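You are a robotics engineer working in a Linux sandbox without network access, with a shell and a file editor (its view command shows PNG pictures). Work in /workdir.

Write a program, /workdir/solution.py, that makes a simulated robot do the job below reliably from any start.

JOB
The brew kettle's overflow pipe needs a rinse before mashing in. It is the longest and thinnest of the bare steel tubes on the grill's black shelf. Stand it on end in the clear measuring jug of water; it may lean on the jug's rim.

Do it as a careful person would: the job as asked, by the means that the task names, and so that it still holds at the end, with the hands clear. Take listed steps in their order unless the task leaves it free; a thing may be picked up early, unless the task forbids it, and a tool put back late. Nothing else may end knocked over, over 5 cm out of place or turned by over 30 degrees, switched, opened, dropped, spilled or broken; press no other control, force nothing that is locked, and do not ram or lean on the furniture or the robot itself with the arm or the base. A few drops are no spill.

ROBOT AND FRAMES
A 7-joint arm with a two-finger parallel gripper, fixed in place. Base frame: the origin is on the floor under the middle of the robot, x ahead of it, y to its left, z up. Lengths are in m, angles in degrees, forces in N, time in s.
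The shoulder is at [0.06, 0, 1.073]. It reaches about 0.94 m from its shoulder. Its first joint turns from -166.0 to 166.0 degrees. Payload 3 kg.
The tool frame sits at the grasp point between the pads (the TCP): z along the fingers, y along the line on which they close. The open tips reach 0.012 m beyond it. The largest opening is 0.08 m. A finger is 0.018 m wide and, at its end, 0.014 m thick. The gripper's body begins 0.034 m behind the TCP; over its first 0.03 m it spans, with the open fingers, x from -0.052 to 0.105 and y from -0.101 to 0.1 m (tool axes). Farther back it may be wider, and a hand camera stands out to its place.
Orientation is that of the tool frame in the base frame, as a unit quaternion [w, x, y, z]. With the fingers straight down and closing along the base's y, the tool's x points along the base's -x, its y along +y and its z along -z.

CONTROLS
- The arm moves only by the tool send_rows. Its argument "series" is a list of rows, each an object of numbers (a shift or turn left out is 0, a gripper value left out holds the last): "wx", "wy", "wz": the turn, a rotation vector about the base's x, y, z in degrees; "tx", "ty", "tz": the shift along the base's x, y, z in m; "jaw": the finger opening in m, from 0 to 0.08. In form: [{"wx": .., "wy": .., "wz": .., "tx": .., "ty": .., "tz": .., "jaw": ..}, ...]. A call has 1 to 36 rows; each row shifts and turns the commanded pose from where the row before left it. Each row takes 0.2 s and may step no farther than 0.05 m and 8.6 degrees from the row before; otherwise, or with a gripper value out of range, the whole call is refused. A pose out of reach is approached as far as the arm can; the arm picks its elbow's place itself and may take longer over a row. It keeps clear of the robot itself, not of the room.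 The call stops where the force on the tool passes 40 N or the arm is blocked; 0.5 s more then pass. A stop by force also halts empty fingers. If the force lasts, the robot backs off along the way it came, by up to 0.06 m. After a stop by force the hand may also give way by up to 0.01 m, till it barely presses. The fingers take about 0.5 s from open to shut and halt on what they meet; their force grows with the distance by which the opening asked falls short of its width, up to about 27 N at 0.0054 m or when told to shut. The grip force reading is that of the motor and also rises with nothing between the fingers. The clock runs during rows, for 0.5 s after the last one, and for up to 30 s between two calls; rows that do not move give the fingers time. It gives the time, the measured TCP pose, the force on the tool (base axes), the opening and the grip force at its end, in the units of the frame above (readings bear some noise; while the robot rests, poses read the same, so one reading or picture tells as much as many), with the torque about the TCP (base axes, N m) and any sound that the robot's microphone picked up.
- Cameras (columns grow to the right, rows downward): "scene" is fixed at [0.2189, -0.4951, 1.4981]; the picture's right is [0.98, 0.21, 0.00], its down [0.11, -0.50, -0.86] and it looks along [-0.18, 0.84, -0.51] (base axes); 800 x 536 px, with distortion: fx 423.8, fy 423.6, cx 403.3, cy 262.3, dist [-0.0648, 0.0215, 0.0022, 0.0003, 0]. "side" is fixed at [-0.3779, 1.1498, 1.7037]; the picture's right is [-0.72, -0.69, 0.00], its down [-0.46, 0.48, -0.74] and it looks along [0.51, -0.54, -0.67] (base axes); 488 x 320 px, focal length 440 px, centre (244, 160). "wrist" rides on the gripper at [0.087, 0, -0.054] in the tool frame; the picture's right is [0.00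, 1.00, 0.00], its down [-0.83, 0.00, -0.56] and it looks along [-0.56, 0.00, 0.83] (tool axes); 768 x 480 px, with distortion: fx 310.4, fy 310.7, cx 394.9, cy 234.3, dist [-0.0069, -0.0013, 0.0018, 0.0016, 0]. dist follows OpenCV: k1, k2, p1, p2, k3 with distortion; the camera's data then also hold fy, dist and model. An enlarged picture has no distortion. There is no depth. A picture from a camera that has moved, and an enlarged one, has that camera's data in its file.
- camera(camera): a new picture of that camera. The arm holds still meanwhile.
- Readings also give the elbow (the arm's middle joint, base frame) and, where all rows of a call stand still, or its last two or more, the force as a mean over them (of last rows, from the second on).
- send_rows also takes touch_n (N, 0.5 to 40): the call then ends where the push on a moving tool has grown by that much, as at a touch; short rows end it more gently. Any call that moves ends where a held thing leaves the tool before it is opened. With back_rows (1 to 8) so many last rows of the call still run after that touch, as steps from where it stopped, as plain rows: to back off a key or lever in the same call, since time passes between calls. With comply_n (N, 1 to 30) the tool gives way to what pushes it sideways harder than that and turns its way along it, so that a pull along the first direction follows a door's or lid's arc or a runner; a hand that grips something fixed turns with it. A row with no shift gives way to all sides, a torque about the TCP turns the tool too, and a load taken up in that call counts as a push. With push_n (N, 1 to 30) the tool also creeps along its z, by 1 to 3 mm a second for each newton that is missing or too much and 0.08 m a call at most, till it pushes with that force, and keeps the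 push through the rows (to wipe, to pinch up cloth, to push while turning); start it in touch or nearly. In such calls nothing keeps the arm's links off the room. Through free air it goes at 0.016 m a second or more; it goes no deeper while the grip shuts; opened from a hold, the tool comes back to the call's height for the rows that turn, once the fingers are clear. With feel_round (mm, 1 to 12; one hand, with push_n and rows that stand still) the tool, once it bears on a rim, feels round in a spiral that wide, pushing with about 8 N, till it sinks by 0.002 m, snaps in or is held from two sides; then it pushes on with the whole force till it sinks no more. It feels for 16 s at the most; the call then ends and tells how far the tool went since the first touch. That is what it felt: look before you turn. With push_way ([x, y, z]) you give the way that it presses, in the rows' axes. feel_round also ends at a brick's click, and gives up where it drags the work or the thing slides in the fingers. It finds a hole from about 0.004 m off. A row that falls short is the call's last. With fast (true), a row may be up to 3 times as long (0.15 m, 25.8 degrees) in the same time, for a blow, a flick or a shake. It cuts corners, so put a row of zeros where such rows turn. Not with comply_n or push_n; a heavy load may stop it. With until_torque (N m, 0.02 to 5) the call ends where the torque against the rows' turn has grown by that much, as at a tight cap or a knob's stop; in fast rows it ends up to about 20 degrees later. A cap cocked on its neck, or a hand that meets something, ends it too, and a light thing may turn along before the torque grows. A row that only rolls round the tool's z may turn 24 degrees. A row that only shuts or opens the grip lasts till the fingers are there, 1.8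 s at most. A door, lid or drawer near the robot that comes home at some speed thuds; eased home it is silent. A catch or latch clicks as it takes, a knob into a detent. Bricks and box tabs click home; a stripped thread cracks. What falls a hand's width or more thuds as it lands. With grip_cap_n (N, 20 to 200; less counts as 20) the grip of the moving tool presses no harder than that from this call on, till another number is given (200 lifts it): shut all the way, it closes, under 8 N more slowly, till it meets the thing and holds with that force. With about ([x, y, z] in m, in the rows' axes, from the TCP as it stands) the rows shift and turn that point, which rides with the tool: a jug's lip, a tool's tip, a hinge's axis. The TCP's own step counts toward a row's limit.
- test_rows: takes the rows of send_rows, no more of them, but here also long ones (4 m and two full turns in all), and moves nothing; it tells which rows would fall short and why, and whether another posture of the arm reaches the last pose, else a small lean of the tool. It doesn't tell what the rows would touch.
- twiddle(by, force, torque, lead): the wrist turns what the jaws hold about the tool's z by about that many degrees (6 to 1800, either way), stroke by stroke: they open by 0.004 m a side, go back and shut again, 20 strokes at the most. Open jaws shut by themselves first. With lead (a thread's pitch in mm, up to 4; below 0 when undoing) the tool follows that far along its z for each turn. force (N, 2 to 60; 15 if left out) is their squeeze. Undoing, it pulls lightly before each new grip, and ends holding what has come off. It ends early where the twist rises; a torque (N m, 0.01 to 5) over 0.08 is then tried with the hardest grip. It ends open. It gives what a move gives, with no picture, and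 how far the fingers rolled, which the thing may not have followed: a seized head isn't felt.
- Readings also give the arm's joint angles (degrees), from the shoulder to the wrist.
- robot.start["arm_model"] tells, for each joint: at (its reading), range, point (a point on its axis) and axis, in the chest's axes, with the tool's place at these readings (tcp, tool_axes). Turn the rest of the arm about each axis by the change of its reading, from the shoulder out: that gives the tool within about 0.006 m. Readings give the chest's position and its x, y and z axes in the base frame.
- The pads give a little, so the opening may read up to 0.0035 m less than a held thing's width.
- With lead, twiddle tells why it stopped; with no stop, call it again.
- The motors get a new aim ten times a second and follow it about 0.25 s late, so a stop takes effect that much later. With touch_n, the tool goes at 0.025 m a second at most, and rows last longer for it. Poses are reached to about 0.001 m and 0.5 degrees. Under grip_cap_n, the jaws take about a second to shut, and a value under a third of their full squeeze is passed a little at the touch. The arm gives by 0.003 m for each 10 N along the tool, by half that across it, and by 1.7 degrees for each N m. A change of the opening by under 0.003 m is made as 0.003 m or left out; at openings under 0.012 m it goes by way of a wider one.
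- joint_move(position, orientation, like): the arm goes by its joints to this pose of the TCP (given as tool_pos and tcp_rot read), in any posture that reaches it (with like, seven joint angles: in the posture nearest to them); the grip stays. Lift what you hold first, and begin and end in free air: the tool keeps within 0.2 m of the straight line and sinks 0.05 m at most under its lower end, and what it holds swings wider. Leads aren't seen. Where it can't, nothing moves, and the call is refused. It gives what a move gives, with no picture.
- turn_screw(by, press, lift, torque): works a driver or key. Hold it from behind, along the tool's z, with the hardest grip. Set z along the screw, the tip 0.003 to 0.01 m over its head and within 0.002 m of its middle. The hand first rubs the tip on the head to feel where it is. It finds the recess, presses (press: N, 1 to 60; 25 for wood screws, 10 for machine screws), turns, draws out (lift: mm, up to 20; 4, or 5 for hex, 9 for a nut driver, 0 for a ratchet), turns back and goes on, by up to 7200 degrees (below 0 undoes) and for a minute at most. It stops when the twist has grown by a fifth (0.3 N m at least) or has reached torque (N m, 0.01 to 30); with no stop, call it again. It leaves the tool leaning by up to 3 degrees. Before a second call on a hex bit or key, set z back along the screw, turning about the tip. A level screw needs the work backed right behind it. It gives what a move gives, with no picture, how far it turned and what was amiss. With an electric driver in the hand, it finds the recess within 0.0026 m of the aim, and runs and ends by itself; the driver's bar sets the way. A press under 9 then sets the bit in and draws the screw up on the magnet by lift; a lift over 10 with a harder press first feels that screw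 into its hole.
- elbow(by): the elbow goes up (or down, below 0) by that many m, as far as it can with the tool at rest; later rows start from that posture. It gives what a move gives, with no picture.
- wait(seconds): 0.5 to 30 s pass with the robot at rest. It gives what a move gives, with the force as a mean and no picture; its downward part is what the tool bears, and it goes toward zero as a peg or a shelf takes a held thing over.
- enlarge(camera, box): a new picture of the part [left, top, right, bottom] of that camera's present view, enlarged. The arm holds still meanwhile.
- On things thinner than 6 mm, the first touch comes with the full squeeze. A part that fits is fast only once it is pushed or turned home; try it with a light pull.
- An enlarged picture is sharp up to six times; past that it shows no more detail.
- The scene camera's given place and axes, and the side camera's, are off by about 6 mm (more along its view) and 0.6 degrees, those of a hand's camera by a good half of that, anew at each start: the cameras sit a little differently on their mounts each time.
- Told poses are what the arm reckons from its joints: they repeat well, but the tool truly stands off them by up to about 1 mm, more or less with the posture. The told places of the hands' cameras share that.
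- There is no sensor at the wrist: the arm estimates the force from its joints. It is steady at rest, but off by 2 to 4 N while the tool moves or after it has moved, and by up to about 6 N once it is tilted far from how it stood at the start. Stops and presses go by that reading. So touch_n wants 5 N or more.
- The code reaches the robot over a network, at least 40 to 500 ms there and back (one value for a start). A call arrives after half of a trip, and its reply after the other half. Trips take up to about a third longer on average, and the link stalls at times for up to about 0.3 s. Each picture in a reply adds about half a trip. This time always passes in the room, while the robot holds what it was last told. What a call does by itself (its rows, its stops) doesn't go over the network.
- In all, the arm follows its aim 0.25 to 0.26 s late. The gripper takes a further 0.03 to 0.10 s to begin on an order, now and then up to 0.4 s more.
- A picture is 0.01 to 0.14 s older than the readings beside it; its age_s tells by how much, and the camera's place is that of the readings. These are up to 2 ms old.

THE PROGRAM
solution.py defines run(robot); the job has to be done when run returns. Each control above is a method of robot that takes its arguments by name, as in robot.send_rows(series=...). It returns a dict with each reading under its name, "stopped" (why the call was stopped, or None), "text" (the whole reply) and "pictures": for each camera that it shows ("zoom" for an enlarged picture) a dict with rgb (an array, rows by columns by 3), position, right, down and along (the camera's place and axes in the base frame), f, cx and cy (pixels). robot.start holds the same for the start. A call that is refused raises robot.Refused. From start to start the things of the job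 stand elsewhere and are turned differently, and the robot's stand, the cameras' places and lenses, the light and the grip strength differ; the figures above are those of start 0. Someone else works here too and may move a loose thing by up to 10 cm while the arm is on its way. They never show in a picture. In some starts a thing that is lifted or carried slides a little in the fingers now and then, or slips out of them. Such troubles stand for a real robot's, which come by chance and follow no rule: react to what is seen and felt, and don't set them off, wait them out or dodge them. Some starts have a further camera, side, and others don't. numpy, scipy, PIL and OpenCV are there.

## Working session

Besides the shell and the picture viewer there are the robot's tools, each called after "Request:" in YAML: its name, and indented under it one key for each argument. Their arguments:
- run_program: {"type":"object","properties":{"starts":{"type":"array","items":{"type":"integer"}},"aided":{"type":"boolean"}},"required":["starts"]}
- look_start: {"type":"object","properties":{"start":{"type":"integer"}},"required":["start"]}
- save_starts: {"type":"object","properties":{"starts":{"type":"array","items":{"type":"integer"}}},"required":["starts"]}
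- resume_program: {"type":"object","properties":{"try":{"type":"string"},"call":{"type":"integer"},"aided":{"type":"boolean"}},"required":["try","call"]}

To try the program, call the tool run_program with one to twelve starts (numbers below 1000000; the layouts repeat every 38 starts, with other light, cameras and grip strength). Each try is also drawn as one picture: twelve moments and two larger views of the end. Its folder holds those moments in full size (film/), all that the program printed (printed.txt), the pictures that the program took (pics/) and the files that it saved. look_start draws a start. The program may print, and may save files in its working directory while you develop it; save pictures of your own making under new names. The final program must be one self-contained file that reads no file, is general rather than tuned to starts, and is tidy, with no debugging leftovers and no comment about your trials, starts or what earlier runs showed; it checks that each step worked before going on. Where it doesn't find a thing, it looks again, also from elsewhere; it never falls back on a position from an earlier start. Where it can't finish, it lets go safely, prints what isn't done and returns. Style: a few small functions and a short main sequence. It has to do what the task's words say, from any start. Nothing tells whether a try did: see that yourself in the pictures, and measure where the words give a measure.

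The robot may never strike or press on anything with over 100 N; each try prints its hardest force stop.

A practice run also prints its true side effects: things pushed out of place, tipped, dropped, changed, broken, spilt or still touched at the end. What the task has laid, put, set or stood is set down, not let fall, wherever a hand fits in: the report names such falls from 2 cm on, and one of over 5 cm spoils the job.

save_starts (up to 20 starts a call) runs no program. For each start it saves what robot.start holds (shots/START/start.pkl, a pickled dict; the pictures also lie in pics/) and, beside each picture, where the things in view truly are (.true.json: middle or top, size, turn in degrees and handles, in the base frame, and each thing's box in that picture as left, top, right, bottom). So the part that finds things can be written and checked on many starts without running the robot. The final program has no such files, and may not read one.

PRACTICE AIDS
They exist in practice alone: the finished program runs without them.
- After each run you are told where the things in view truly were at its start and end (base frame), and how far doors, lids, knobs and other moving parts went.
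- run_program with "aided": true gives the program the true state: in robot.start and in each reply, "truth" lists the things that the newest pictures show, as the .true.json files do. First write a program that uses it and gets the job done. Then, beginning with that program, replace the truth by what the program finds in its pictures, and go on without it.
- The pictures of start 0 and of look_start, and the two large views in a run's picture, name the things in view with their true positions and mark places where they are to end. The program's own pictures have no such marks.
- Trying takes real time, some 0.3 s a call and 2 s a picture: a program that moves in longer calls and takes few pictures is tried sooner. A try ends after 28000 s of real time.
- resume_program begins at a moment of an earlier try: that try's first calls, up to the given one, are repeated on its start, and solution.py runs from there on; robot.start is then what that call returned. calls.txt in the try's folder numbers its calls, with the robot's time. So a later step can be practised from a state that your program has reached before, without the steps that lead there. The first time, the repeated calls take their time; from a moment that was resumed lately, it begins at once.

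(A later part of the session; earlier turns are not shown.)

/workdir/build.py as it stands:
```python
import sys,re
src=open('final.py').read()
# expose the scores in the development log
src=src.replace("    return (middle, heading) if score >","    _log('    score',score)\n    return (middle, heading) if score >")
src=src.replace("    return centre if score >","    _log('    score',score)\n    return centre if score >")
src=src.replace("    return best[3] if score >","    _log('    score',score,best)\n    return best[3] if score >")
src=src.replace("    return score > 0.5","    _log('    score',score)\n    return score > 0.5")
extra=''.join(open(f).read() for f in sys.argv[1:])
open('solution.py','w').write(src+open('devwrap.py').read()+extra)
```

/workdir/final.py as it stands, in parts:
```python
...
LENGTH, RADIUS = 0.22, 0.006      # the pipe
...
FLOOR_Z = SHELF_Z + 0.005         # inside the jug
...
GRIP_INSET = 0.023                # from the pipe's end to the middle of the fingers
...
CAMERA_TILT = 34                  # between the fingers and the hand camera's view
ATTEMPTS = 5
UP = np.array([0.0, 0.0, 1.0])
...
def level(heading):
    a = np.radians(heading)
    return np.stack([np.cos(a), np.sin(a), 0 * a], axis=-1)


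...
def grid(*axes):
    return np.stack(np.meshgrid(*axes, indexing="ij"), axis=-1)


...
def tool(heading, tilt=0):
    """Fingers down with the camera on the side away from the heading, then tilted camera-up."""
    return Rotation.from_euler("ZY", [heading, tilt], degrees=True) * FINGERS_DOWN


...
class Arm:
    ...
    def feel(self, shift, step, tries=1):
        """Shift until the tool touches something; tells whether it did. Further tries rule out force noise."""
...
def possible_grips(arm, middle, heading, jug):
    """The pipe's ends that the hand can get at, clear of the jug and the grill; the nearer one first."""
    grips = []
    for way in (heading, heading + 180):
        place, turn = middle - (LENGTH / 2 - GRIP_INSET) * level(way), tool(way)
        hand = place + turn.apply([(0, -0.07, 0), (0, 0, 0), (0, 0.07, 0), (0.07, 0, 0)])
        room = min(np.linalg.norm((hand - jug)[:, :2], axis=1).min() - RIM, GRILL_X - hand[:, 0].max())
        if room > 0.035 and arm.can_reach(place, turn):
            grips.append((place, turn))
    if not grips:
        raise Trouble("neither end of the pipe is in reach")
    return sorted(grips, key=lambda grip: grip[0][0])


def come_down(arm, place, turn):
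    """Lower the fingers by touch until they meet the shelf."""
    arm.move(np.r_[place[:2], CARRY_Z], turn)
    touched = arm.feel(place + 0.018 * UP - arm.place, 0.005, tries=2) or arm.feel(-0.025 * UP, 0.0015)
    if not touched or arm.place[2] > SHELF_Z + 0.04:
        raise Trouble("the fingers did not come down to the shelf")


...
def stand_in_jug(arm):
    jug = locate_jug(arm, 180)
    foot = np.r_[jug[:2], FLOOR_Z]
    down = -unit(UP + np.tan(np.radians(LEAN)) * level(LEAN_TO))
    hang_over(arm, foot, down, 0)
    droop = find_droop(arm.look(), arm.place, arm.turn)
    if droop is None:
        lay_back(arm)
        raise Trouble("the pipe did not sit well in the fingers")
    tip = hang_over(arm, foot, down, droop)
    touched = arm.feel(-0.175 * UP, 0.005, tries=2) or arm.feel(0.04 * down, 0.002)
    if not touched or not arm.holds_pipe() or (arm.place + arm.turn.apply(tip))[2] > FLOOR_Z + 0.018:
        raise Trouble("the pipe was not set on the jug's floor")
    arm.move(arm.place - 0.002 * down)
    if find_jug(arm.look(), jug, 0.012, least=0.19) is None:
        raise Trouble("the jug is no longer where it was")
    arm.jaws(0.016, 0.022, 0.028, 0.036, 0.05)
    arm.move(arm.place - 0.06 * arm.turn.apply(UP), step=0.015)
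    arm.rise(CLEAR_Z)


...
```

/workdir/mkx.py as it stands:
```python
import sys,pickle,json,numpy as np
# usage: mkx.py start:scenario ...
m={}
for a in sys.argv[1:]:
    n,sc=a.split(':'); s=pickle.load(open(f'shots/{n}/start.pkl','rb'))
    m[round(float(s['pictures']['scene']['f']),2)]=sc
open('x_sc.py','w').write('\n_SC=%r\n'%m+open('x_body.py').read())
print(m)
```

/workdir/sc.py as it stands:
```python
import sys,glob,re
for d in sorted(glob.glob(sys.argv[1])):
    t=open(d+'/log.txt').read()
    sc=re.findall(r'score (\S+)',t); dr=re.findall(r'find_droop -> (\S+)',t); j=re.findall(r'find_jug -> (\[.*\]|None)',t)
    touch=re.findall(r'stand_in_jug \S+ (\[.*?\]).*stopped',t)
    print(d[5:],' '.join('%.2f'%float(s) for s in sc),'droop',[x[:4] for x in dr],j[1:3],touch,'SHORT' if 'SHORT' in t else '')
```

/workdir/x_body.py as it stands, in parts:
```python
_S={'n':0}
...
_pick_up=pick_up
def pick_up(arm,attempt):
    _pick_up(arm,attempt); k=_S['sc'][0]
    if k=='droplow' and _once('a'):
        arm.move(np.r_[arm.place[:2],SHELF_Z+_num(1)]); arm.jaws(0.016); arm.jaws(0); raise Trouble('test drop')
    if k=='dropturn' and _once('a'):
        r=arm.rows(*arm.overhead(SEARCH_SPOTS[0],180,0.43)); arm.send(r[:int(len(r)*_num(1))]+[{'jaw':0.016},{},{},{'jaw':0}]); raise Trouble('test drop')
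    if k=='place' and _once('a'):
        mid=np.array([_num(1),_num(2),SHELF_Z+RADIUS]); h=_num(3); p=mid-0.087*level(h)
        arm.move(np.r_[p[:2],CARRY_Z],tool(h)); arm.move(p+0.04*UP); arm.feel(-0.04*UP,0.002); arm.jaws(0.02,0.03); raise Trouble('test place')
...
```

View /workdir/m.png

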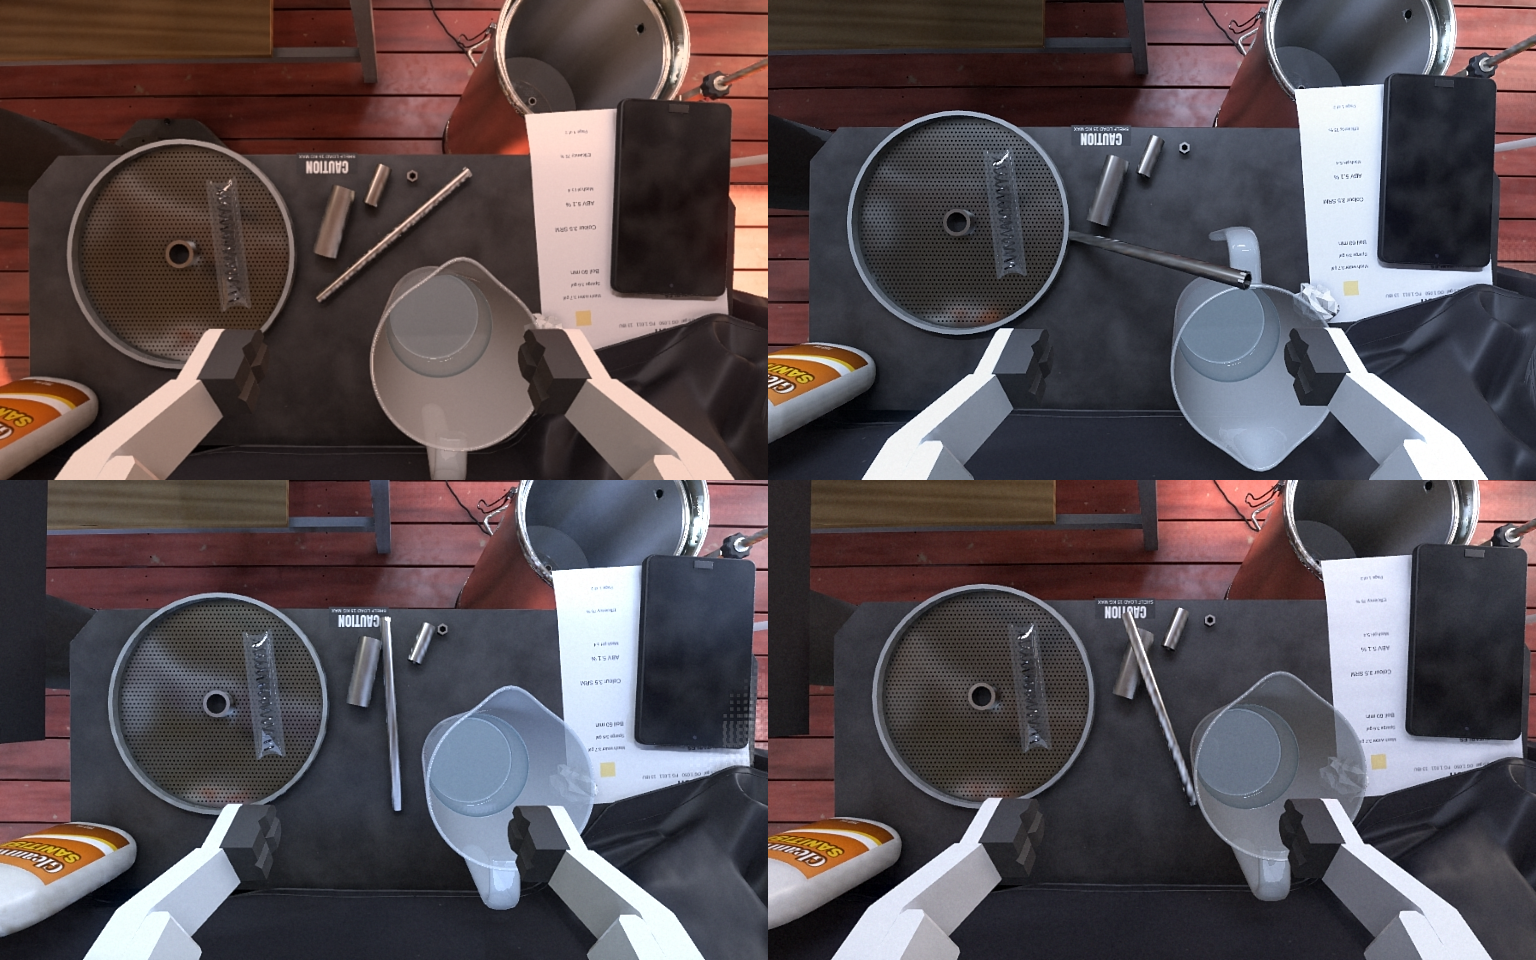

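```bash
cd /workdir && python build.py && python -c "import solution"
```

```text
(no output)
```

Request:
run_program:
  starts: [5001,17342,28113,90417,123456,234571,345682,456793,567804,678915,789026,890137]

```text
start 5001: the program ran to its end; ended at 84 s after 36 calls; force stops 0; side effects: none; picture: runs/028_start5001/film.png
truly, at the start (base frame, m): overflow pipe middle [0.154, 0.638, 0.696], turned 74.0 degrees; measuring jug middle [0.245, 0.78, 0.762], turned 0.0 degrees; spray bottle trigger middle [0.343, 0.381, 0.915], turned to -0.0 degrees (shut 0.0, open 20.0); bagged spring middle [0.158, 0.548, 0.701], turned -173.0 degrees; mash plate middle [0.169, 0.494, 0.696], turned -90.0 degrees; spray bottle middle [0.338, 0.345, 0.825], turned -98.0 degrees
truly, at the end (base frame, m): overflow pipe middle [0.229, 0.745, 0.798], turned -72.0 degrees; measuring jug middle [0.245, 0.78, 0.762], turned 0.0 degrees; pipe collar middle [0.093, 0.712, 0.699], turned -112.0 degrees; overflow inlet middle [0.133, 0.665, 0.703], turned -108.0 degrees; pipe nut middle [0.082, 0.752, 0.694], turned -90.0 degrees; paper wad middle [0.261, 0.902, 0.715], turned -70.0 degrees; bagged spring middle [0.158, 0.548, 0.701], turned -173.0 degrees; brew sheet middle [0.139, 1.001, 0.69], its own corners [[-0.007, 1.099, 0.683], [0.008, 0.884, 0.684], [0.286, 0.903, 0.69], [0.27, 1.118, 0.69]], 100% lying open; tablet middle [0.106, 1.045, 0.695], turned -92.0 degrees; mash plate middle [0.169, 0.494, 0.696], turned -90.0 degrees
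truly, parts that move: spray bottle trigger turns from 0 (shut) to 20 (open) degrees: -0 at the start, -0 to -0 on the way, -0 at the end; tablet button slides from 0 (shut) to 1 (open) mm: -0 at the start, -0 to -0 on the way, -0 at the end; rear lid clip turns from 0 (shut) to 148 (open) degrees: -0 at the start, -0 to -0 on the way, -0 at the end; right lid clip turns from 0 (shut) to 148 (open) degrees: -0 at the start, -0 to -0 on the way, -0 at the end
Done: the pipe stands in the jug.

start 17342: the program ran to its end; ended at 88 s after 36 calls; force stops 0; side effects: none; picture: runs/028_start17342/film.png
truly, at the start (base frame, m): overflow pipe middle [0.154, 0.638, 0.696], turned 74.0 degrees; measuring jug middle [0.245, 0.78, 0.762], turned 0.0 degrees; spray bottle trigger middle [0.343, 0.381, 0.915], turned to -0.0 degrees (shut 0.0, open 20.0); spray bottle middle [0.338, 0.345, 0.825], turned -98.0 degrees; bagged spring middle [0.158, 0.548, 0.701], turned -173.0 degrees; mash plate middle [0.169, 0.494, 0.696], turned -90.0 degrees
truly, at the end (base frame, m): overflow pipe middle [0.227, 0.742, 0.8], turned -49.0 degrees; measuring jug middle [0.245, 0.78, 0.762], turned 0.0 degrees; pipe collar middle [0.093, 0.712, 0.699], turned -112.0 degrees; overflow inlet middle [0.133, 0.665, 0.703], turned -107.0 degrees; pipe nut middle [0.082, 0.752, 0.694], turned -90.0 degrees; paper wad middle [0.261, 0.902, 0.715], turned -70.0 degrees; bagged spring middle [0.158, 0.548, 0.701], turned -173.0 degrees; brew sheet middle [0.139, 1.001, 0.69], its own corners [[-0.007, 1.099, 0.683], [0.008, 0.884, 0.684], [0.286, 0.903, 0.69], [0.27, 1.118, 0.69]], 100% lying open; tablet middle [0.106, 1.045, 0.695], turned -92.0 degrees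; mash plate middle [0.169, 0.494, 0.696], turned -90.0 degrees; spray bottle trigger middle [0.343, 0.381, 0.915], turned to -0.0 degrees (shut 0.0, open 20.0)
truly, parts that move: spray bottle trigger turns from 0 (shut) to 20 (open) degrees: -0 at the start, -0 to -0 on the way, -0 at the end; tablet button slides from 0 (shut) to 1 (open) mm: -0 at the start, -0 to -0 on the way, -0 at the end; rear lid clip turns from 0 (shut) to 148 (open) degrees: -0 at the start, -0 to -0 on the way, -0 at the end; right lid clip turns from 0 (shut) to 148 (open) degrees: -0 at the start, -0 to -0 on the way, -0 at the end
Done: the pipe stands in the jug.

start 28113: the program ran to its end; ended at 103 s after 43 calls; force stops 0; side effects: none; picture: runs/028_start28113/film.png
truly, at the start (base frame, m): overflow pipe middle [0.154, 0.638, 0.696], turned 74.0 degrees; measuring jug middle [0.245, 0.78, 0.762], turned 0.0 degrees
truly, at the end (base frame, m): overflow pipe middle [0.226, 0.743, 0.8], turned -56.0 degrees; measuring jug middle [0.245, 0.78, 0.762], turned 0.0 degrees; pipe collar middle [0.094, 0.712, 0.699], turned -112.0 degrees; overflow inlet middle [0.133, 0.665, 0.703], turned -108.0 degrees; pipe nut middle [0.082, 0.752, 0.694], turned -90.0 degrees; paper wad middle [0.261, 0.902, 0.715], turned -70.0 degrees; bagged spring middle [0.158, 0.548, 0.701], turned -173.0 degrees; brew sheet middle [0.139, 1.001, 0.69], its own corners [[-0.007, 1.099, 0.683], [0.008, 0.884, 0.684], [0.286, 0.903, 0.69], [0.27, 1.118, 0.69]], 100% lying open; tablet middle [0.106, 1.045, 0.695], turned -92.0 degrees; mash plate middle [0.169, 0.494, 0.696], turned -90.0 degrees; spray bottle trigger middle [0.343, 0.381, 0.915], turned to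 -0.0 degrees (shut 0.0, open 20.0)
truly, parts that move: spray bottle trigger turns from 0 (shut) to 20 (open) degrees: -0 at the start, -0 to -0 on the way, -0 at the end; tablet button slides from 0 (shut) to 1 (open) mm: -0 at the start, -0 to -0 on the way, -0 at the end; rear lid clip turns from 0 (shut) to 148 (open) degrees: -0 at the start, -0 to -0 on the way, -0 at the end; right lid clip turns from 0 (shut) to 148 (open) degrees: -0 at the start, -0 to -0 on the way, -0 at the end
Done: the pipe stands in the jug.

start 90417: the program ran to its end; ended at 94 s after 36 calls; force stops 0; side effects: none; picture: runs/028_start90417/film.png
truly, at the start (base frame, m): overflow pipe middle [0.154, 0.588, 0.696], turned 74.0 degrees; measuring jug middle [0.245, 0.73, 0.762], turned 0.0 degrees; spray bottle trigger middle [0.343, 0.331, 0.915], turned to -0.0 degrees (shut 0.0, open 20.0); spray bottle middle [0.338, 0.295, 0.825], turned -98.0 degrees; bagged spring middle [0.158, 0.498, 0.701], turned -173.0 degrees; mash plate middle [0.169, 0.444, 0.696], turned -90.0 degrees; overflow inlet middle [0.133, 0.615, 0.703], turned -108.0 degrees
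truly, at the end (base frame, m): overflow pipe middle [0.226, 0.692, 0.8], turned -53.0 degrees; measuring jug middle [0.245, 0.73, 0.762], turned 0.0 degrees; pipe collar middle [0.094, 0.662, 0.699], turned -112.0 degrees; overflow inlet middle [0.133, 0.615, 0.703], turned -108.0 degrees; pipe nut middle [0.082, 0.702, 0.694], turned -90.0 degrees; paper wad middle [0.261, 0.852, 0.715], turned -70.0 degrees; bagged spring middle [0.158, 0.498, 0.701], turned -173.0 degrees; brew sheet middle [0.139, 0.951, 0.69], its own corners [[-0.007, 1.049, 0.683], [0.008, 0.834, 0.684], [0.286, 0.853, 0.69], [0.27, 1.068, 0.69]], 100% lying open; tablet middle [0.106, 0.995, 0.695], turned -92.0 degrees; mash plate middle [0.169, 0.444, 0.696], turned -90.0 degrees; spray bottle trigger middle [0.343, 0.331, 0.915], turned to -0.0 degrees (shut 0.0, open 20.0)
truly, parts that move: spray bottle trigger turns from 0 (shut) to 20 (open) degrees: -0 at the start, -0 to -0 on the way, -0 at the end; tablet button slides from 0 (shut) to 1 (open) mm: -0 at the start, -0 to -0 on the way, -0 at the end; rear lid clip turns from 0 (shut) to 148 (open) degrees: -0 at the start, -0 to -0 on the way, -0 at the end; right lid clip turns from 0 (shut) to 148 (open) degrees: -0 at the start, -0 to -0 on the way, -0 at the end
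Done: the pipe stands in the jug.

start 123456: the program ran to its end; ended at 85 s after 36 calls; force stops 0; side effects: none; picture: runs/028_start123456/film.png
truly, at the start (base frame, m): overflow pipe middle [0.154, 0.588, 0.696], turned 74.0 degrees; measuring jug middle [0.245, 0.73, 0.762], turned 0.0 degrees; spray bottle trigger middle [0.343, 0.331, 0.915], turned to -0.0 degrees (shut 0.0, open 20.0); spray bottle middle [0.338, 0.295, 0.825], turned -98.0 degrees; bagged spring middle [0.158, 0.498, 0.701], turned -173.0 degrees; mash plate middle [0.169, 0.444, 0.696], turned -90.0 degrees; overflow inlet middle [0.133, 0.615, 0.703], turned -108.0 degrees
truly, at the end (base frame, m): overflow pipe middle [0.228, 0.692, 0.8], turned -83.0 degrees; measuring jug middle [0.245, 0.73, 0.762], turned 0.0 degrees; overflow inlet middle [0.133, 0.615, 0.703], turned -108.0 degrees; pipe collar middle [0.094, 0.662, 0.699], turned -112.0 degrees; pipe nut middle [0.082, 0.702, 0.694], turned -90.0 degrees; paper wad middle [0.261, 0.852, 0.715], turned -70.0 degrees; bagged spring middle [0.158, 0.498, 0.701], turned -173.0 degrees; brew sheet middle [0.139, 0.951, 0.69], its own corners [[-0.007, 1.049, 0.683], [0.008, 0.834, 0.684], [0.286, 0.853, 0.69], [0.27, 1.068, 0.69]], 100% lying open; tablet middle [0.106, 0.995, 0.695], turned -92.0 degrees; mash plate middle [0.169, 0.444, 0.696], turned -90.0 degrees; spray bottle trigger middle [0.343, 0.331, 0.915], turned to -0.0 degrees (shut 0.0, open 20.0)
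truly, parts that move: spray bottle trigger turns from 0 (shut) to 20 (open) degrees: -0 at the start, -0 to -0 on the way, -0 at the end; tablet button slides from 0 (shut) to 1 (open) mm: -0 at the start, -0 to -0 on the way, -0 at the end; rear lid clip turns from 0 (shut) to 148 (open) degrees: -0 at the start, -0 to -0 on the way, -0 at the end; right lid clip turns from 0 (shut) to 148 (open) degrees: -0 at the start, -0 to -0 on the way, -0 at the end
Done: the pipe stands in the jug.

start 234571: the program ran to its end; ended at 83 s after 36 calls; force stops 0; side effects: none; picture: runs/028_start234571/film.png
truly, at the start (base frame, m): overflow pipe middle [0.154, 0.588, 0.696], turned 74.0 degrees; measuring jug middle [0.245, 0.73, 0.762], turned 0.0 degrees; spray bottle trigger middle [0.343, 0.331, 0.915], turned to -0.0 degrees (shut 0.0, open 20.0)
truly, at the end (base frame, m): overflow pipe middle [0.229, 0.694, 0.799], turned -58.0 degrees; measuring jug middle [0.245, 0.73, 0.762], turned 0.0 degrees; overflow inlet middle [0.133, 0.615, 0.703], turned -107.0 degrees; pipe collar middle [0.093, 0.662, 0.699], turned -112.0 degrees; pipe nut middle [0.082, 0.702, 0.694], turned -90.0 degrees; paper wad middle [0.261, 0.852, 0.715], turned -70.0 degrees; bagged spring middle [0.158, 0.498, 0.701], turned -173.0 degrees; brew sheet middle [0.139, 0.951, 0.69], its own corners [[-0.007, 1.049, 0.683], [0.008, 0.834, 0.684], [0.286, 0.853, 0.69], [0.27, 1.068, 0.69]], 100% lying open; tablet middle [0.106, 0.995, 0.695], turned -92.0 degrees; mash plate middle [0.169, 0.444, 0.696], turned -90.0 degrees; spray bottle trigger middle [0.343, 0.331, 0.915], turned to -0.0 degrees (shut 0.0, open 20.0)
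truly, parts that move: spray bottle trigger turns from 0 (shut) to 20 (open) degrees: -0 at the start, -0 to -0 on the way, -0 at the end; tablet button slides from 0 (shut) to 1 (open) mm: -0 at the start, -0 to -0 on the way, -0 at the end; rear lid clip turns from 0 (shut) to 148 (open) degrees: -0 at the start, -0 to -0 on the way, -0 at the end; right lid clip turns from 0 (shut) to 148 (open) degrees: -0 at the start, -0 to -0 on the way, -0 at the end
Done: the pipe stands in the jug.

start 345682: the program ran to its end; ended at 100 s after 43 calls; force stops 0; side effects: none; picture: runs/028_start345682/film.png
truly, at the start (base frame, m): overflow pipe middle [0.154, 0.588, 0.696], turned 74.0 degrees; measuring jug middle [0.245, 0.73, 0.762], turned 0.0 degrees
truly, at the end (base frame, m): overflow pipe middle [0.226, 0.694, 0.799], turned -58.0 degrees; measuring jug middle [0.245, 0.73, 0.762], turned 0.0 degrees; pipe collar middle [0.093, 0.662, 0.699], turned -112.0 degrees; overflow inlet middle [0.133, 0.615, 0.703], turned -108.0 degrees; pipe nut middle [0.082, 0.702, 0.694], turned -90.0 degrees; paper wad middle [0.261, 0.852, 0.715], turned -70.0 degrees; bagged spring middle [0.158, 0.498, 0.701], turned -173.0 degrees; brew sheet middle [0.139, 0.951, 0.69], its own corners [[-0.007, 1.049, 0.683], [0.008, 0.834, 0.684], [0.286, 0.853, 0.69], [0.27, 1.068, 0.69]], 100% lying open; tablet middle [0.106, 0.995, 0.695], turned -92.0 degrees; mash plate middle [0.169, 0.444, 0.696], turned -90.0 degrees; spray bottle trigger middle [0.343, 0.331, 0.915], turned to -0.0 degrees (shut 0.0, open 20.0)
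truly, parts that move: spray bottle trigger turns from 0 (shut) to 20 (open) degrees: -0 at the start, -0 to -0 on the way, -0 at the end; tablet button slides from 0 (shut) to 1 (open) mm: -0 at the start, -0 to -0 on the way, -0 at the end; rear lid clip turns from 0 (shut) to 148 (open) degrees: -0 at the start, -0 to -0 on the way, -0 at the end; right lid clip turns from 0 (shut) to 148 (open) degrees: -0 at the start, -0 to -0 on the way, -0 at the end
Done: the pipe stands in the jug.

start 456793: the program ran to its end; ended at 84 s after 36 calls; force stops 0; side effects: none; picture: runs/028_start456793/film.png
truly, at the start (base frame, m): overflow pipe middle [0.154, 0.638, 0.696], turned 74.0 degrees; measuring jug middle [0.245, 0.78, 0.762], turned 0.0 degrees; spray bottle trigger middle [0.343, 0.381, 0.915], turned to -0.0 degrees (shut 0.0, open 20.0); bagged spring middle [0.158, 0.548, 0.701], turned -173.0 degrees; mash plate middle [0.169, 0.494, 0.696], turned -90.0 degrees; spray bottle middle [0.338, 0.345, 0.825], turned -98.0 degrees; overflow inlet middle [0.133, 0.665, 0.703], turned -108.0 degrees; pipe collar middle [0.093, 0.712, 0.699], turned -112.0 degrees; pipe nut middle [0.082, 0.752, 0.694], turned -90.0 degrees
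truly, at the end (base frame, m): overflow pipe middle [0.223, 0.745, 0.799], turned -58.0 degrees; measuring jug middle [0.245, 0.78, 0.762], turned 0.0 degrees; pipe collar middle [0.093, 0.712, 0.699], turned -112.0 degrees; overflow inlet middle [0.133, 0.665, 0.703], turned -108.0 degrees; pipe nut middle [0.082, 0.752, 0.694], turned -90.0 degrees; paper wad middle [0.261, 0.902, 0.715], turned -70.0 degrees; bagged spring middle [0.158, 0.548, 0.701], turned -173.0 degrees; brew sheet middle [0.139, 1.001, 0.69], its own corners [[-0.007, 1.099, 0.683], [0.008, 0.884, 0.684], [0.286, 0.903, 0.69], [0.27, 1.118, 0.69]], 100% lying open; tablet middle [0.106, 1.045, 0.695], turned -92.0 degrees; mash plate middle [0.169, 0.494, 0.696], turned -90.0 degrees; spray bottle trigger middle [0.343, 0.381, 0.915], turned to -0.0 degrees (shut 0.0, open 20.0)
truly, parts that move: spray bottle trigger turns from 0 (shut) to 20 (open) degrees: -0 at the start, -0 to -0 on the way, -0 at the end; tablet button slides from 0 (shut) to 1 (open) mm: -0 at the start, -0 to -0 on the way, -0 at the end; rear lid clip turns from 0 (shut) to 148 (open) degrees: -0 at the start, -0 to -0 on the way, -0 at the end; right lid clip turns from 0 (shut) to 148 (open) degrees: -0 at the start, -0 to -0 on the way, -0 at the end
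Done: the pipe stands in the jug.

start 567804: the program ran to its end; ended at 89 s after 35 calls; force stops 0; side effects: none; picture: runs/028_start567804/film.png
truly, at the start (base frame, m): overflow pipe middle [0.154, 0.638, 0.696], turned 74.0 degrees; measuring jug middle [0.249, 0.773, 0.762], turned -3.0 degrees; grain bowl middle [-0.421, 0.551, 0.79], turned -75.0 degrees
truly, at the end (base frame, m): overflow pipe middle [0.228, 0.737, 0.8], turned -71.0 degrees; measuring jug middle [0.249, 0.773, 0.762], turned -3.0 degrees; overflow inlet middle [0.133, 0.665, 0.703], turned -108.0 degrees; pipe collar middle [0.093, 0.712, 0.699], turned -112.0 degrees; pipe nut middle [0.082, 0.752, 0.694], turned -90.0 degrees; paper wad middle [0.261, 0.902, 0.715], turned -70.0 degrees; bagged spring middle [0.158, 0.548, 0.701], turned -173.0 degrees; brew sheet middle [0.139, 1.001, 0.69], its own corners [[-0.007, 1.099, 0.683], [0.008, 0.884, 0.684], [0.286, 0.903, 0.69], [0.27, 1.118, 0.69]], 100% lying open; spray bottle trigger middle [0.343, 0.381, 0.915], turned to -0.0 degrees (shut 0.0, open 20.0); mash plate middle [0.169, 0.494, 0.696], turned -90.0 degrees; tablet middle [0.106, 1.045, 0.695], turned -92.0 degrees
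truly, parts that move: spray bottle trigger turns from 0 (shut) to 20 (open) degrees: -0 at the start, -0 to -0 on the way, -0 at the end; tablet button slides from 0 (shut) to 1 (open) mm: -0 at the start, -0 to -0 on the way, -0 at the end; rear lid clip turns from 0 (shut) to 148 (open) degrees: -0 at the start, -0 to -0 on the way, -0 at the end; right lid clip turns from 0 (shut) to 148 (open) degrees: -0 at the start, -0 to -0 on the way, -0 at the end
Done: the pipe stands in the jug.

start 678915: the program ran to its end; ended at 88 s after 35 calls; force stops 1, the hardest at 40 N; side effects: none; picture: runs/028_start678915/film.png
truly, at the start (base frame, m): overflow pipe middle [0.154, 0.588, 0.696], turned 74.0 degrees; measuring jug middle [0.281, 0.721, 0.762], turned 1.0 degrees; spray bottle trigger middle [0.343, 0.331, 0.915], turned to -0.0 degrees (shut 0.0, open 20.0); spray bottle middle [0.338, 0.295, 0.825], turned -98.0 degrees; bagged spring middle [0.158, 0.498, 0.701], turned -173.0 degrees; mash plate middle [0.169, 0.444, 0.696], turned -90.0 degrees
truly, at the end (base frame, m): overflow pipe middle [0.264, 0.684, 0.8], turned -57.0 degrees; measuring jug middle [0.281, 0.721, 0.762], turned 1.0 degrees; paper wad middle [0.261, 0.852, 0.715], turned -70.0 degrees; overflow inlet middle [0.133, 0.615, 0.703], turned -107.0 degrees; pipe collar middle [0.093, 0.662, 0.699], turned -112.0 degrees; pipe nut middle [0.082, 0.702, 0.694], turned -90.0 degrees; bagged spring middle [0.158, 0.498, 0.701], turned -173.0 degrees; brew sheet middle [0.139, 0.951, 0.69], its own corners [[-0.007, 1.049, 0.683], [0.008, 0.834, 0.684], [0.286, 0.853, 0.69], [0.27, 1.068, 0.69]], 100% lying open; spray bottle trigger middle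 [0.343, 0.331, 0.915], turned to -0.0 degrees (shut 0.0, open 20.0); mash plate middle [0.169, 0.444, 0.696], turned -90.0 degrees; tablet middle [0.106, 0.995, 0.695], turned -92.0 degrees
truly, parts that move: spray bottle trigger turns from 0 (shut) to 20 (open) degrees: -0 at the start, -0 to -0 on the way, -0 at the end; tablet button slides from 0 (shut) to 1 (open) mm: -0 at the start, -0 to -0 on the way, -0 at the end; rear lid clip turns from 0 (shut) to 148 (open) degrees: -0 at the start, -0 to -0 on the way, -0 at the end; right lid clip turns from 0 (shut) to 148 (open) degrees: -0 at the start, -0 to -0 on the way, -0 at the end
Done: the pipe stands in the jug.

start 789026: the program ran to its end; ended at 95 s after 36 calls; force stops 0; side effects: none; picture: runs/028_start789026/film.png
truly, at the start (base frame, m): overflow pipe middle [0.154, 0.588, 0.696], turned 74.0 degrees; measuring jug middle [0.245, 0.73, 0.762], turned 0.0 degrees; spray bottle trigger middle [0.343, 0.331, 0.915], turned to -0.0 degrees (shut 0.0, open 20.0); spray bottle middle [0.338, 0.295, 0.825], turned -98.0 degrees
truly, at the end (base frame, m): overflow pipe middle [0.227, 0.69, 0.801], turned -56.0 degrees; measuring jug middle [0.245, 0.73, 0.762], turned 0.0 degrees; overflow inlet middle [0.133, 0.615, 0.703], turned -108.0 degrees; pipe collar middle [0.094, 0.662, 0.699], turned -112.0 degrees; pipe nut middle [0.082, 0.702, 0.694], turned -90.0 degrees; paper wad middle [0.261, 0.852, 0.715], turned -70.0 degrees; bagged spring middle [0.158, 0.498, 0.701], turned -173.0 degrees; brew sheet middle [0.139, 0.951, 0.69], its own corners [[-0.007, 1.049, 0.683], [0.008, 0.834, 0.684], [0.286, 0.853, 0.69], [0.27, 1.068, 0.69]], 100%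 lying open; tablet middle [0.106, 0.995, 0.695], turned -92.0 degrees; mash plate middle [0.169, 0.444, 0.696], turned -90.0 degrees; spray bottle trigger middle [0.343, 0.331, 0.915], turned to -0.0 degrees (shut 0.0, open 20.0)
truly, parts that move: spray bottle trigger turns from 0 (shut) to 20 (open) degrees: -0 at the start, -0 to -0 on the way, -0 at the end; tablet button slides from 0 (shut) to 1 (open) mm: -0 at the start, -0 to -0 on the way, -0 at the end; rear lid clip turns from 0 (shut) to 148 (open) degrees: -0 at the start, -0 to -0 on the way, -0 at the end; right lid clip turns from 0 (shut) to 148 (open) degrees: -0 at the start, -0 to -0 on the way, -0 at the end
Done: the pipe stands in the jug.

start 890137: the program ran to its end; ended at 87 s after 36 calls; force stops 0; side effects: none; picture: runs/028_start890137/film.png
truly, at the start (base frame, m): overflow pipe middle [0.154, 0.638, 0.696], turned 74.0 degrees; measuring jug middle [0.245, 0.78, 0.762], turned 0.0 degrees; spray bottle trigger middle [0.343, 0.381, 0.915], turned to -0.0 degrees (shut 0.0, open 20.0)
truly, at the end (base frame, m): overflow pipe middle [0.229, 0.743, 0.8], turned -73.0 degrees; measuring jug middle [0.245, 0.78, 0.762], turned 0.0 degrees; overflow inlet middle [0.133, 0.665, 0.703], turned -108.0 degrees; pipe collar middle [0.093, 0.712, 0.699], turned -112.0 degrees; pipe nut middle [0.082, 0.752, 0.694], turned -90.0 degrees; paper wad middle [0.261, 0.902, 0.715], turned -70.0 degrees; bagged spring middle [0.158, 0.548, 0.701], turned -173.0 degrees; brew sheet middle [0.139, 1.001, 0.69], its own corners [[-0.007, 1.099, 0.683], [0.008, 0.884, 0.684], [0.286, 0.903, 0.69], [0.27, 1.118, 0.69]], 100% lying open; tablet middle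 [0.106, 1.045, 0.695], turned -92.0 degrees; mash plate middle [0.169, 0.494, 0.696], turned -90.0 degrees; spray bottle trigger middle [0.343, 0.381, 0.915], turned to -0.0 degrees (shut 0.0, open 20.0)
truly, parts that move: spray bottle trigger turns from 0 (shut) to 20 (open) degrees: -0 at the start, -0 to -0 on the way, -0 at the end; tablet button slides from 0 (shut) to 1 (open) mm: -0 at the start, -0 to -0 on the way, -0 at the end; rear lid clip turns from 0 (shut) to 148 (open) degrees: -0 at the start, -0 to -0 on the way, -0 at the end; right lid clip turns from 0 (shut) to 148 (open) degrees: -0 at the start, -0 to -0 on the way, -0 at the end
Done: the pipe stands in the jug.
```

```bash
cd /workdir && python sc.py 'runs/028*'; for s in 678915 567804; do grep -v score runs/028_start$s/log.txt | grep -E "come_down|stand_in_jug " | cut -c1-150; done
```

```text
028_start123456 0.76 0.96 0.92 0.93 0.77 1.11 0.41 0.72 0.82 droop ['-0.7'] ['[0.23  0.729 0.835]', '[0.23  0.73  0.835]'] ['[0.224 0.666 0.882]'] 
028_start17342 0.74 0.96 0.98 1.00 0.74 1.28 0.36 0.66 0.94 droop ['0.60'] ['[0.229 0.783 0.835]', '[0.228 0.78  0.835]'] ['[0.224 0.718 0.886]'] 
028_start234571 0.77 0.99 0.97 0.95 0.77 1.06 0.36 0.71 0.84 droop ['-2.3'] ['[0.23  0.729 0.835]', '[0.232 0.73  0.835]'] ['[0.225 0.667 0.88 ]'] 
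028_start28113 0.74 0.98 0.96 0.97 0.75 1.08 0.37 0.67 0.93 droop ['0.79'] ['[0.229 0.782 0.835]', '[0.227 0.777 0.835]'] ['[0.224 0.718 0.884]'] 
028_start345682 0.76 0.94 0.99 0.97 0.77 1.15 0.39 0.70 0.96 droop ['-1.0'] ['[0.227 0.731 0.835]', '[0.226 0.727 0.835]'] ['[0.222 0.668 0.882]'] 
028_start456793 0.76 0.96 0.98 0.96 0.75 1.09 0.35 0.70 0.93 droop ['-0.0'] ['[0.229 0.783 0.835]', '[0.226 0.784 0.835]'] ['[0.224 0.721 0.88 ]'] 
028_start5001 0.76 0.96 0.92 0.95 0.74 1.13 0.37 0.69 0.86 droop ['-2.2'] ['[0.228 0.78  0.835]', '[0.228 0.778 0.835]'] ['[0.223 0.718 0.882]'] 
028_start567804 0.74 0.96 0.97 0.96 0.73 1.23 0.38 0.66 0.89 droop ['0.08'] ['[0.232 0.773 0.835]', '[0.232 0.772 0.835]'] ['[0.227 0.711 0.884]'] 
028_start678915 0.79 0.95 0.98 0.99 0.79 1.29 0.39 0.74 0.98 droop ['-0.6'] ['[0.265 0.722 0.835]', '[0.262 0.72  0.835]'] ['[0.26  0.659 0.883]'] 
028_start789026 0.77 0.95 0.97 0.98 0.76 1.23 0.42 0.71 0.93 droop ['1.89'] ['[0.229 0.729 0.835]', '[0.231 0.733 0.835]'] ['[0.224 0.665 0.885]'] 
028_start890137 0.75 0.93 0.92 0.94 0.75 0.98 0.39 0.67 0.87 droop ['-1.7'] ['[0.231 0.779 0.835]', '[0.232 0.782 0.835]'] ['[0.225 0.716 0.883]'] 
028_start90417 0.74 0.93 0.98 0.99 0.75 1.28 0.41 0.70 0.96 droop ['0.0'] ['[0.229 0.73  0.835]', '[0.228 0.728 0.835]'] ['[0.223 0.667 0.884]'] 
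13 pick_up/come_down 28.9 [0.07  0.612 0.935] 0.0303  
14 pick_up/come_down 36.7 [0.07  0.612 0.758] 0.0303  
15 pick_up/come_down 39.2 [0.07  0.612 0.715] 0.0303  
16 pick_up/come_down 42.0 [0.07  0.613 0.702] 0.0303 stopped in row 10: the force on the tool passed it 
25 stand_in_jug 69.4 [0.259 0.654 0.895] 0.0111  
26 stand_in_jug 72.0 [0.26  0.659 0.883] 0.0111 stopped in row 10: the force on the tool changed b 
27 stand_in_jug 73.3 [0.26  0.657 0.885] 0.0111  
29 stand_in_jug 77.1 [0.26  0.657 0.884] 0.0503  
30 stand_in_jug 79.0 [0.203 0.637 0.877] 0.0503  
31 stand_in_jug 81.9 [0.204 0.636 1.07 ] 0.0503  
13 pick_up/come_down 30.0 [0.068 0.66  0.935] 0.0301  
14 pick_up/come_down 37.9 [0.069 0.66  0.759] 0.0301  
15 pick_up/come_down 40.4 [0.068 0.66  0.715] 0.0301  
16 pick_up/come_down 43.4 [0.069 0.66  0.702] 0.0301 stopped in row 12: the force on the tool changed b 
25 stand_in_jug 70.9 [0.227 0.706 0.894] 0.0112  
26 stand_in_jug 73.5 [0.227 0.711 0.884] 0.0112 stopped in row 9: the force on the tool changed by 
27 stand_in_jug 74.8 [0.227 0.709 0.885] 0.0112  
29 stand_in_jug 78.2 [0.227 0.709 0.885] 0.0502  
30 stand_in_jug 80.1 [0.17  0.689 0.879] 0.0502  
31 stand_in_jug 82.9 [0.171 0.688 1.07 ] 0.0502  
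```

```bash
cd /workdir && cat > solution.py <<'E'
def run(robot):
    print(robot.start['tool_pos'],robot.start['contact_force'])
    for step in (0.0015,0.001,0.0007,0.0015,0.001,0.0007):
        n=min(36,int(0.025/step+1))
        r=robot.send_rows(series=[{'tz':-0.025/int(0.025/step+1)}]*n,touch_n=6)
        print(step,r['tool_pos'],r['contact_force'],r['stopped'])
        robot.send_rows(series=[{'tz':0.715-r['tool_pos'][2]},{}])
E
```

```text
(no output)
```

Request:
resume_program:
  try: "028_start678915"
  call: 15

```text
start 678915: the program ran to its end; ended at 70 s after 12 calls; force stops 1, the hardest at 40 N; side effects: none; picture: runs/029_start678915/film.png
truly, at the start (base frame, m): overflow pipe middle [0.154, 0.588, 0.696], turned 74.0 degrees; measuring jug middle [0.281, 0.721, 0.762], turned 1.0 degrees; spray bottle trigger middle [0.343, 0.331, 0.915], turned to -0.0 degrees (shut 0.0, open 20.0); spray bottle middle [0.338, 0.295, 0.825], turned -98.0 degrees; bagged spring middle [0.158, 0.498, 0.701], turned -173.0 degrees; mash plate middle [0.169, 0.444, 0.696], turned -90.0 degrees
truly, at the end (base frame, m): overflow pipe middle [0.154, 0.588, 0.696], turned 74.0 degrees; measuring jug middle [0.281, 0.721, 0.762], turned 1.0 degrees; pipe collar middle [0.093, 0.662, 0.699], turned -112.0 degrees; overflow inlet middle [0.133, 0.615, 0.703], turned -108.0 degrees; pipe nut middle [0.082, 0.702, 0.694], turned -90.0 degrees; bagged spring middle [0.158, 0.498, 0.701], turned -173.0 degrees; mash plate middle [0.169, 0.444, 0.696], turned -90.0 degrees; paper wad middle [0.261, 0.852, 0.715], turned -70.0 degrees; brew sheet middle [0.139, 0.951, 0.69], its own corners [[-0.007, 1.049, 0.683], [0.008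, 0.834, 0.684], [0.286, 0.853, 0.69], [0.27, 1.068, 0.69]], 100% lying open; tablet middle [0.106, 0.995, 0.695], turned -92.0 degrees; tablet button middle [0.007, 0.999, 0.7], slid to -0.0 (shut 0.0, open 0.001); rear lid clip middle [0.01, 0.937, 0.478], turned to -0.0 degrees (shut 0.0, open 148.0); spray bottle middle [0.338, 0.295, 0.825], turned -98.0 degrees; spray bottle trigger middle [0.343, 0.331, 0.915], turned to -0.0 degrees (shut 0.0, open 20.0)
truly, parts that move: spray bottle trigger turns from 0 (shut) to 20 (open) degrees: -0 at the start, -0 to -0 on the way, -0 at the end; tablet button slides from 0 (shut) to 1 (open) mm: -0 at the start, -0 to -0 on the way, -0 at the end; rear lid clip turns from 0 (shut) to 148 (open) degrees: -0 at the start, -0 to -0 on the way, -0 at the end
[0.0699, 0.6124, 0.7149] [-0.6, 0.7, 0.3]
0.0015 [0.0698, 0.6125, 0.7022] [-3.2, 0.9, -0.3] stopped in row 10: the force on the tool passed its limit at 40 N (the readings are from after the stop); the commanded pose is now the measured one
0.001 [0.0702, 0.6124, 0.7021] [-1.0, 0.1, 0.7] stopped in row 16: the force on the tool changed by as much as was asked; the commanded pose now lies on the row's line, as far along as the tool got
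0.0007 [0.07, 0.6124, 0.7021] [-0.3, 0.4, 0.9] stopped in row 23: the force on the tool changed by as much as was asked; the commanded pose now lies on the row's line, as far along as the tool got
0.0015 [0.0702, 0.6128, 0.7022] [-1.6, 0.9, 0.3] stopped in row 11: the force on the tool changed by as much as was asked; the commanded pose now lies on the row's line, as far along as the tool got
0.001 [0.0701, 0.6126, 0.7019] [-1.4, 0.3, 0.3] stopped in row 16: the force on the tool changed by as much as was asked; the commanded pose now lies on the row's line, as far along as the tool got
0.0007 [0.0702, 0.6123, 0.7021] [-0.5, 0.7, -0.1] stopped in row 22: the force on the tool changed by as much as was asked; the commanded pose now lies on the row's line, as far along as the tool got
```

```bash
cd /workdir && python - <<'E'
s=open('final.py').read()
def rep(a,b):
    global s
    assert s.count(a)==1,a
    s=s.replace(a,b)
rep("arm.feel(-0.025 * UP, 0.0015)","arm.feel(-0.025 * UP, 0.001)")
rep("ATTEMPTS = 5","ATTEMPTS = 7")
rep('''    """The pipe's ends that the hand can get at, clear of the jug and the grill; the nearer one first."""
    grips = []
    for way in (heading, heading + 180):
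        place, turn = middle - (LENGTH / 2 - GRIP_INSET) * level(way), tool(way)
''','''    """Grips at the pipe's ends that keep the hand clear of the jug and the grill, the best first."""
    grips = []
    for way, inset in grid([heading, heading + 180], [GRIP_INSET, GRIP_INSET / 2]).reshape(-1, 2):
        place, turn = middle - (LENGTH / 2 - inset) * level(way), tool(way)
''')
rep("    return sorted(grips, key=lambda grip: grip[0][0])","    return grips")
rep("[2] > FLOOR_Z + 0.018","[2] > FLOOR_Z + 0.02")
open('final.py','w').write(s)
b=open('x_body.py').read()
b=b.replace("    _pick_up(arm,attempt); k=","    _pick_up(arm,attempt+2*(_S['sc'][0]=='short')); k=")
open('x_body.py','w').write(b)
E
python mkx.py 10:dropturn,1.0 11:short 12:short 8:dropturn,0.2 14:layback 15:dropturn,0.55 && python build.py x_sc.py && python -c "import solution"
```

```text
{431.1: 'dropturn,1.0', 342.8: 'short', 354.7: 'short', 342.1: 'dropturn,0.2', 439.4: 'layback', 397.0: 'dropturn,0.55'}
```

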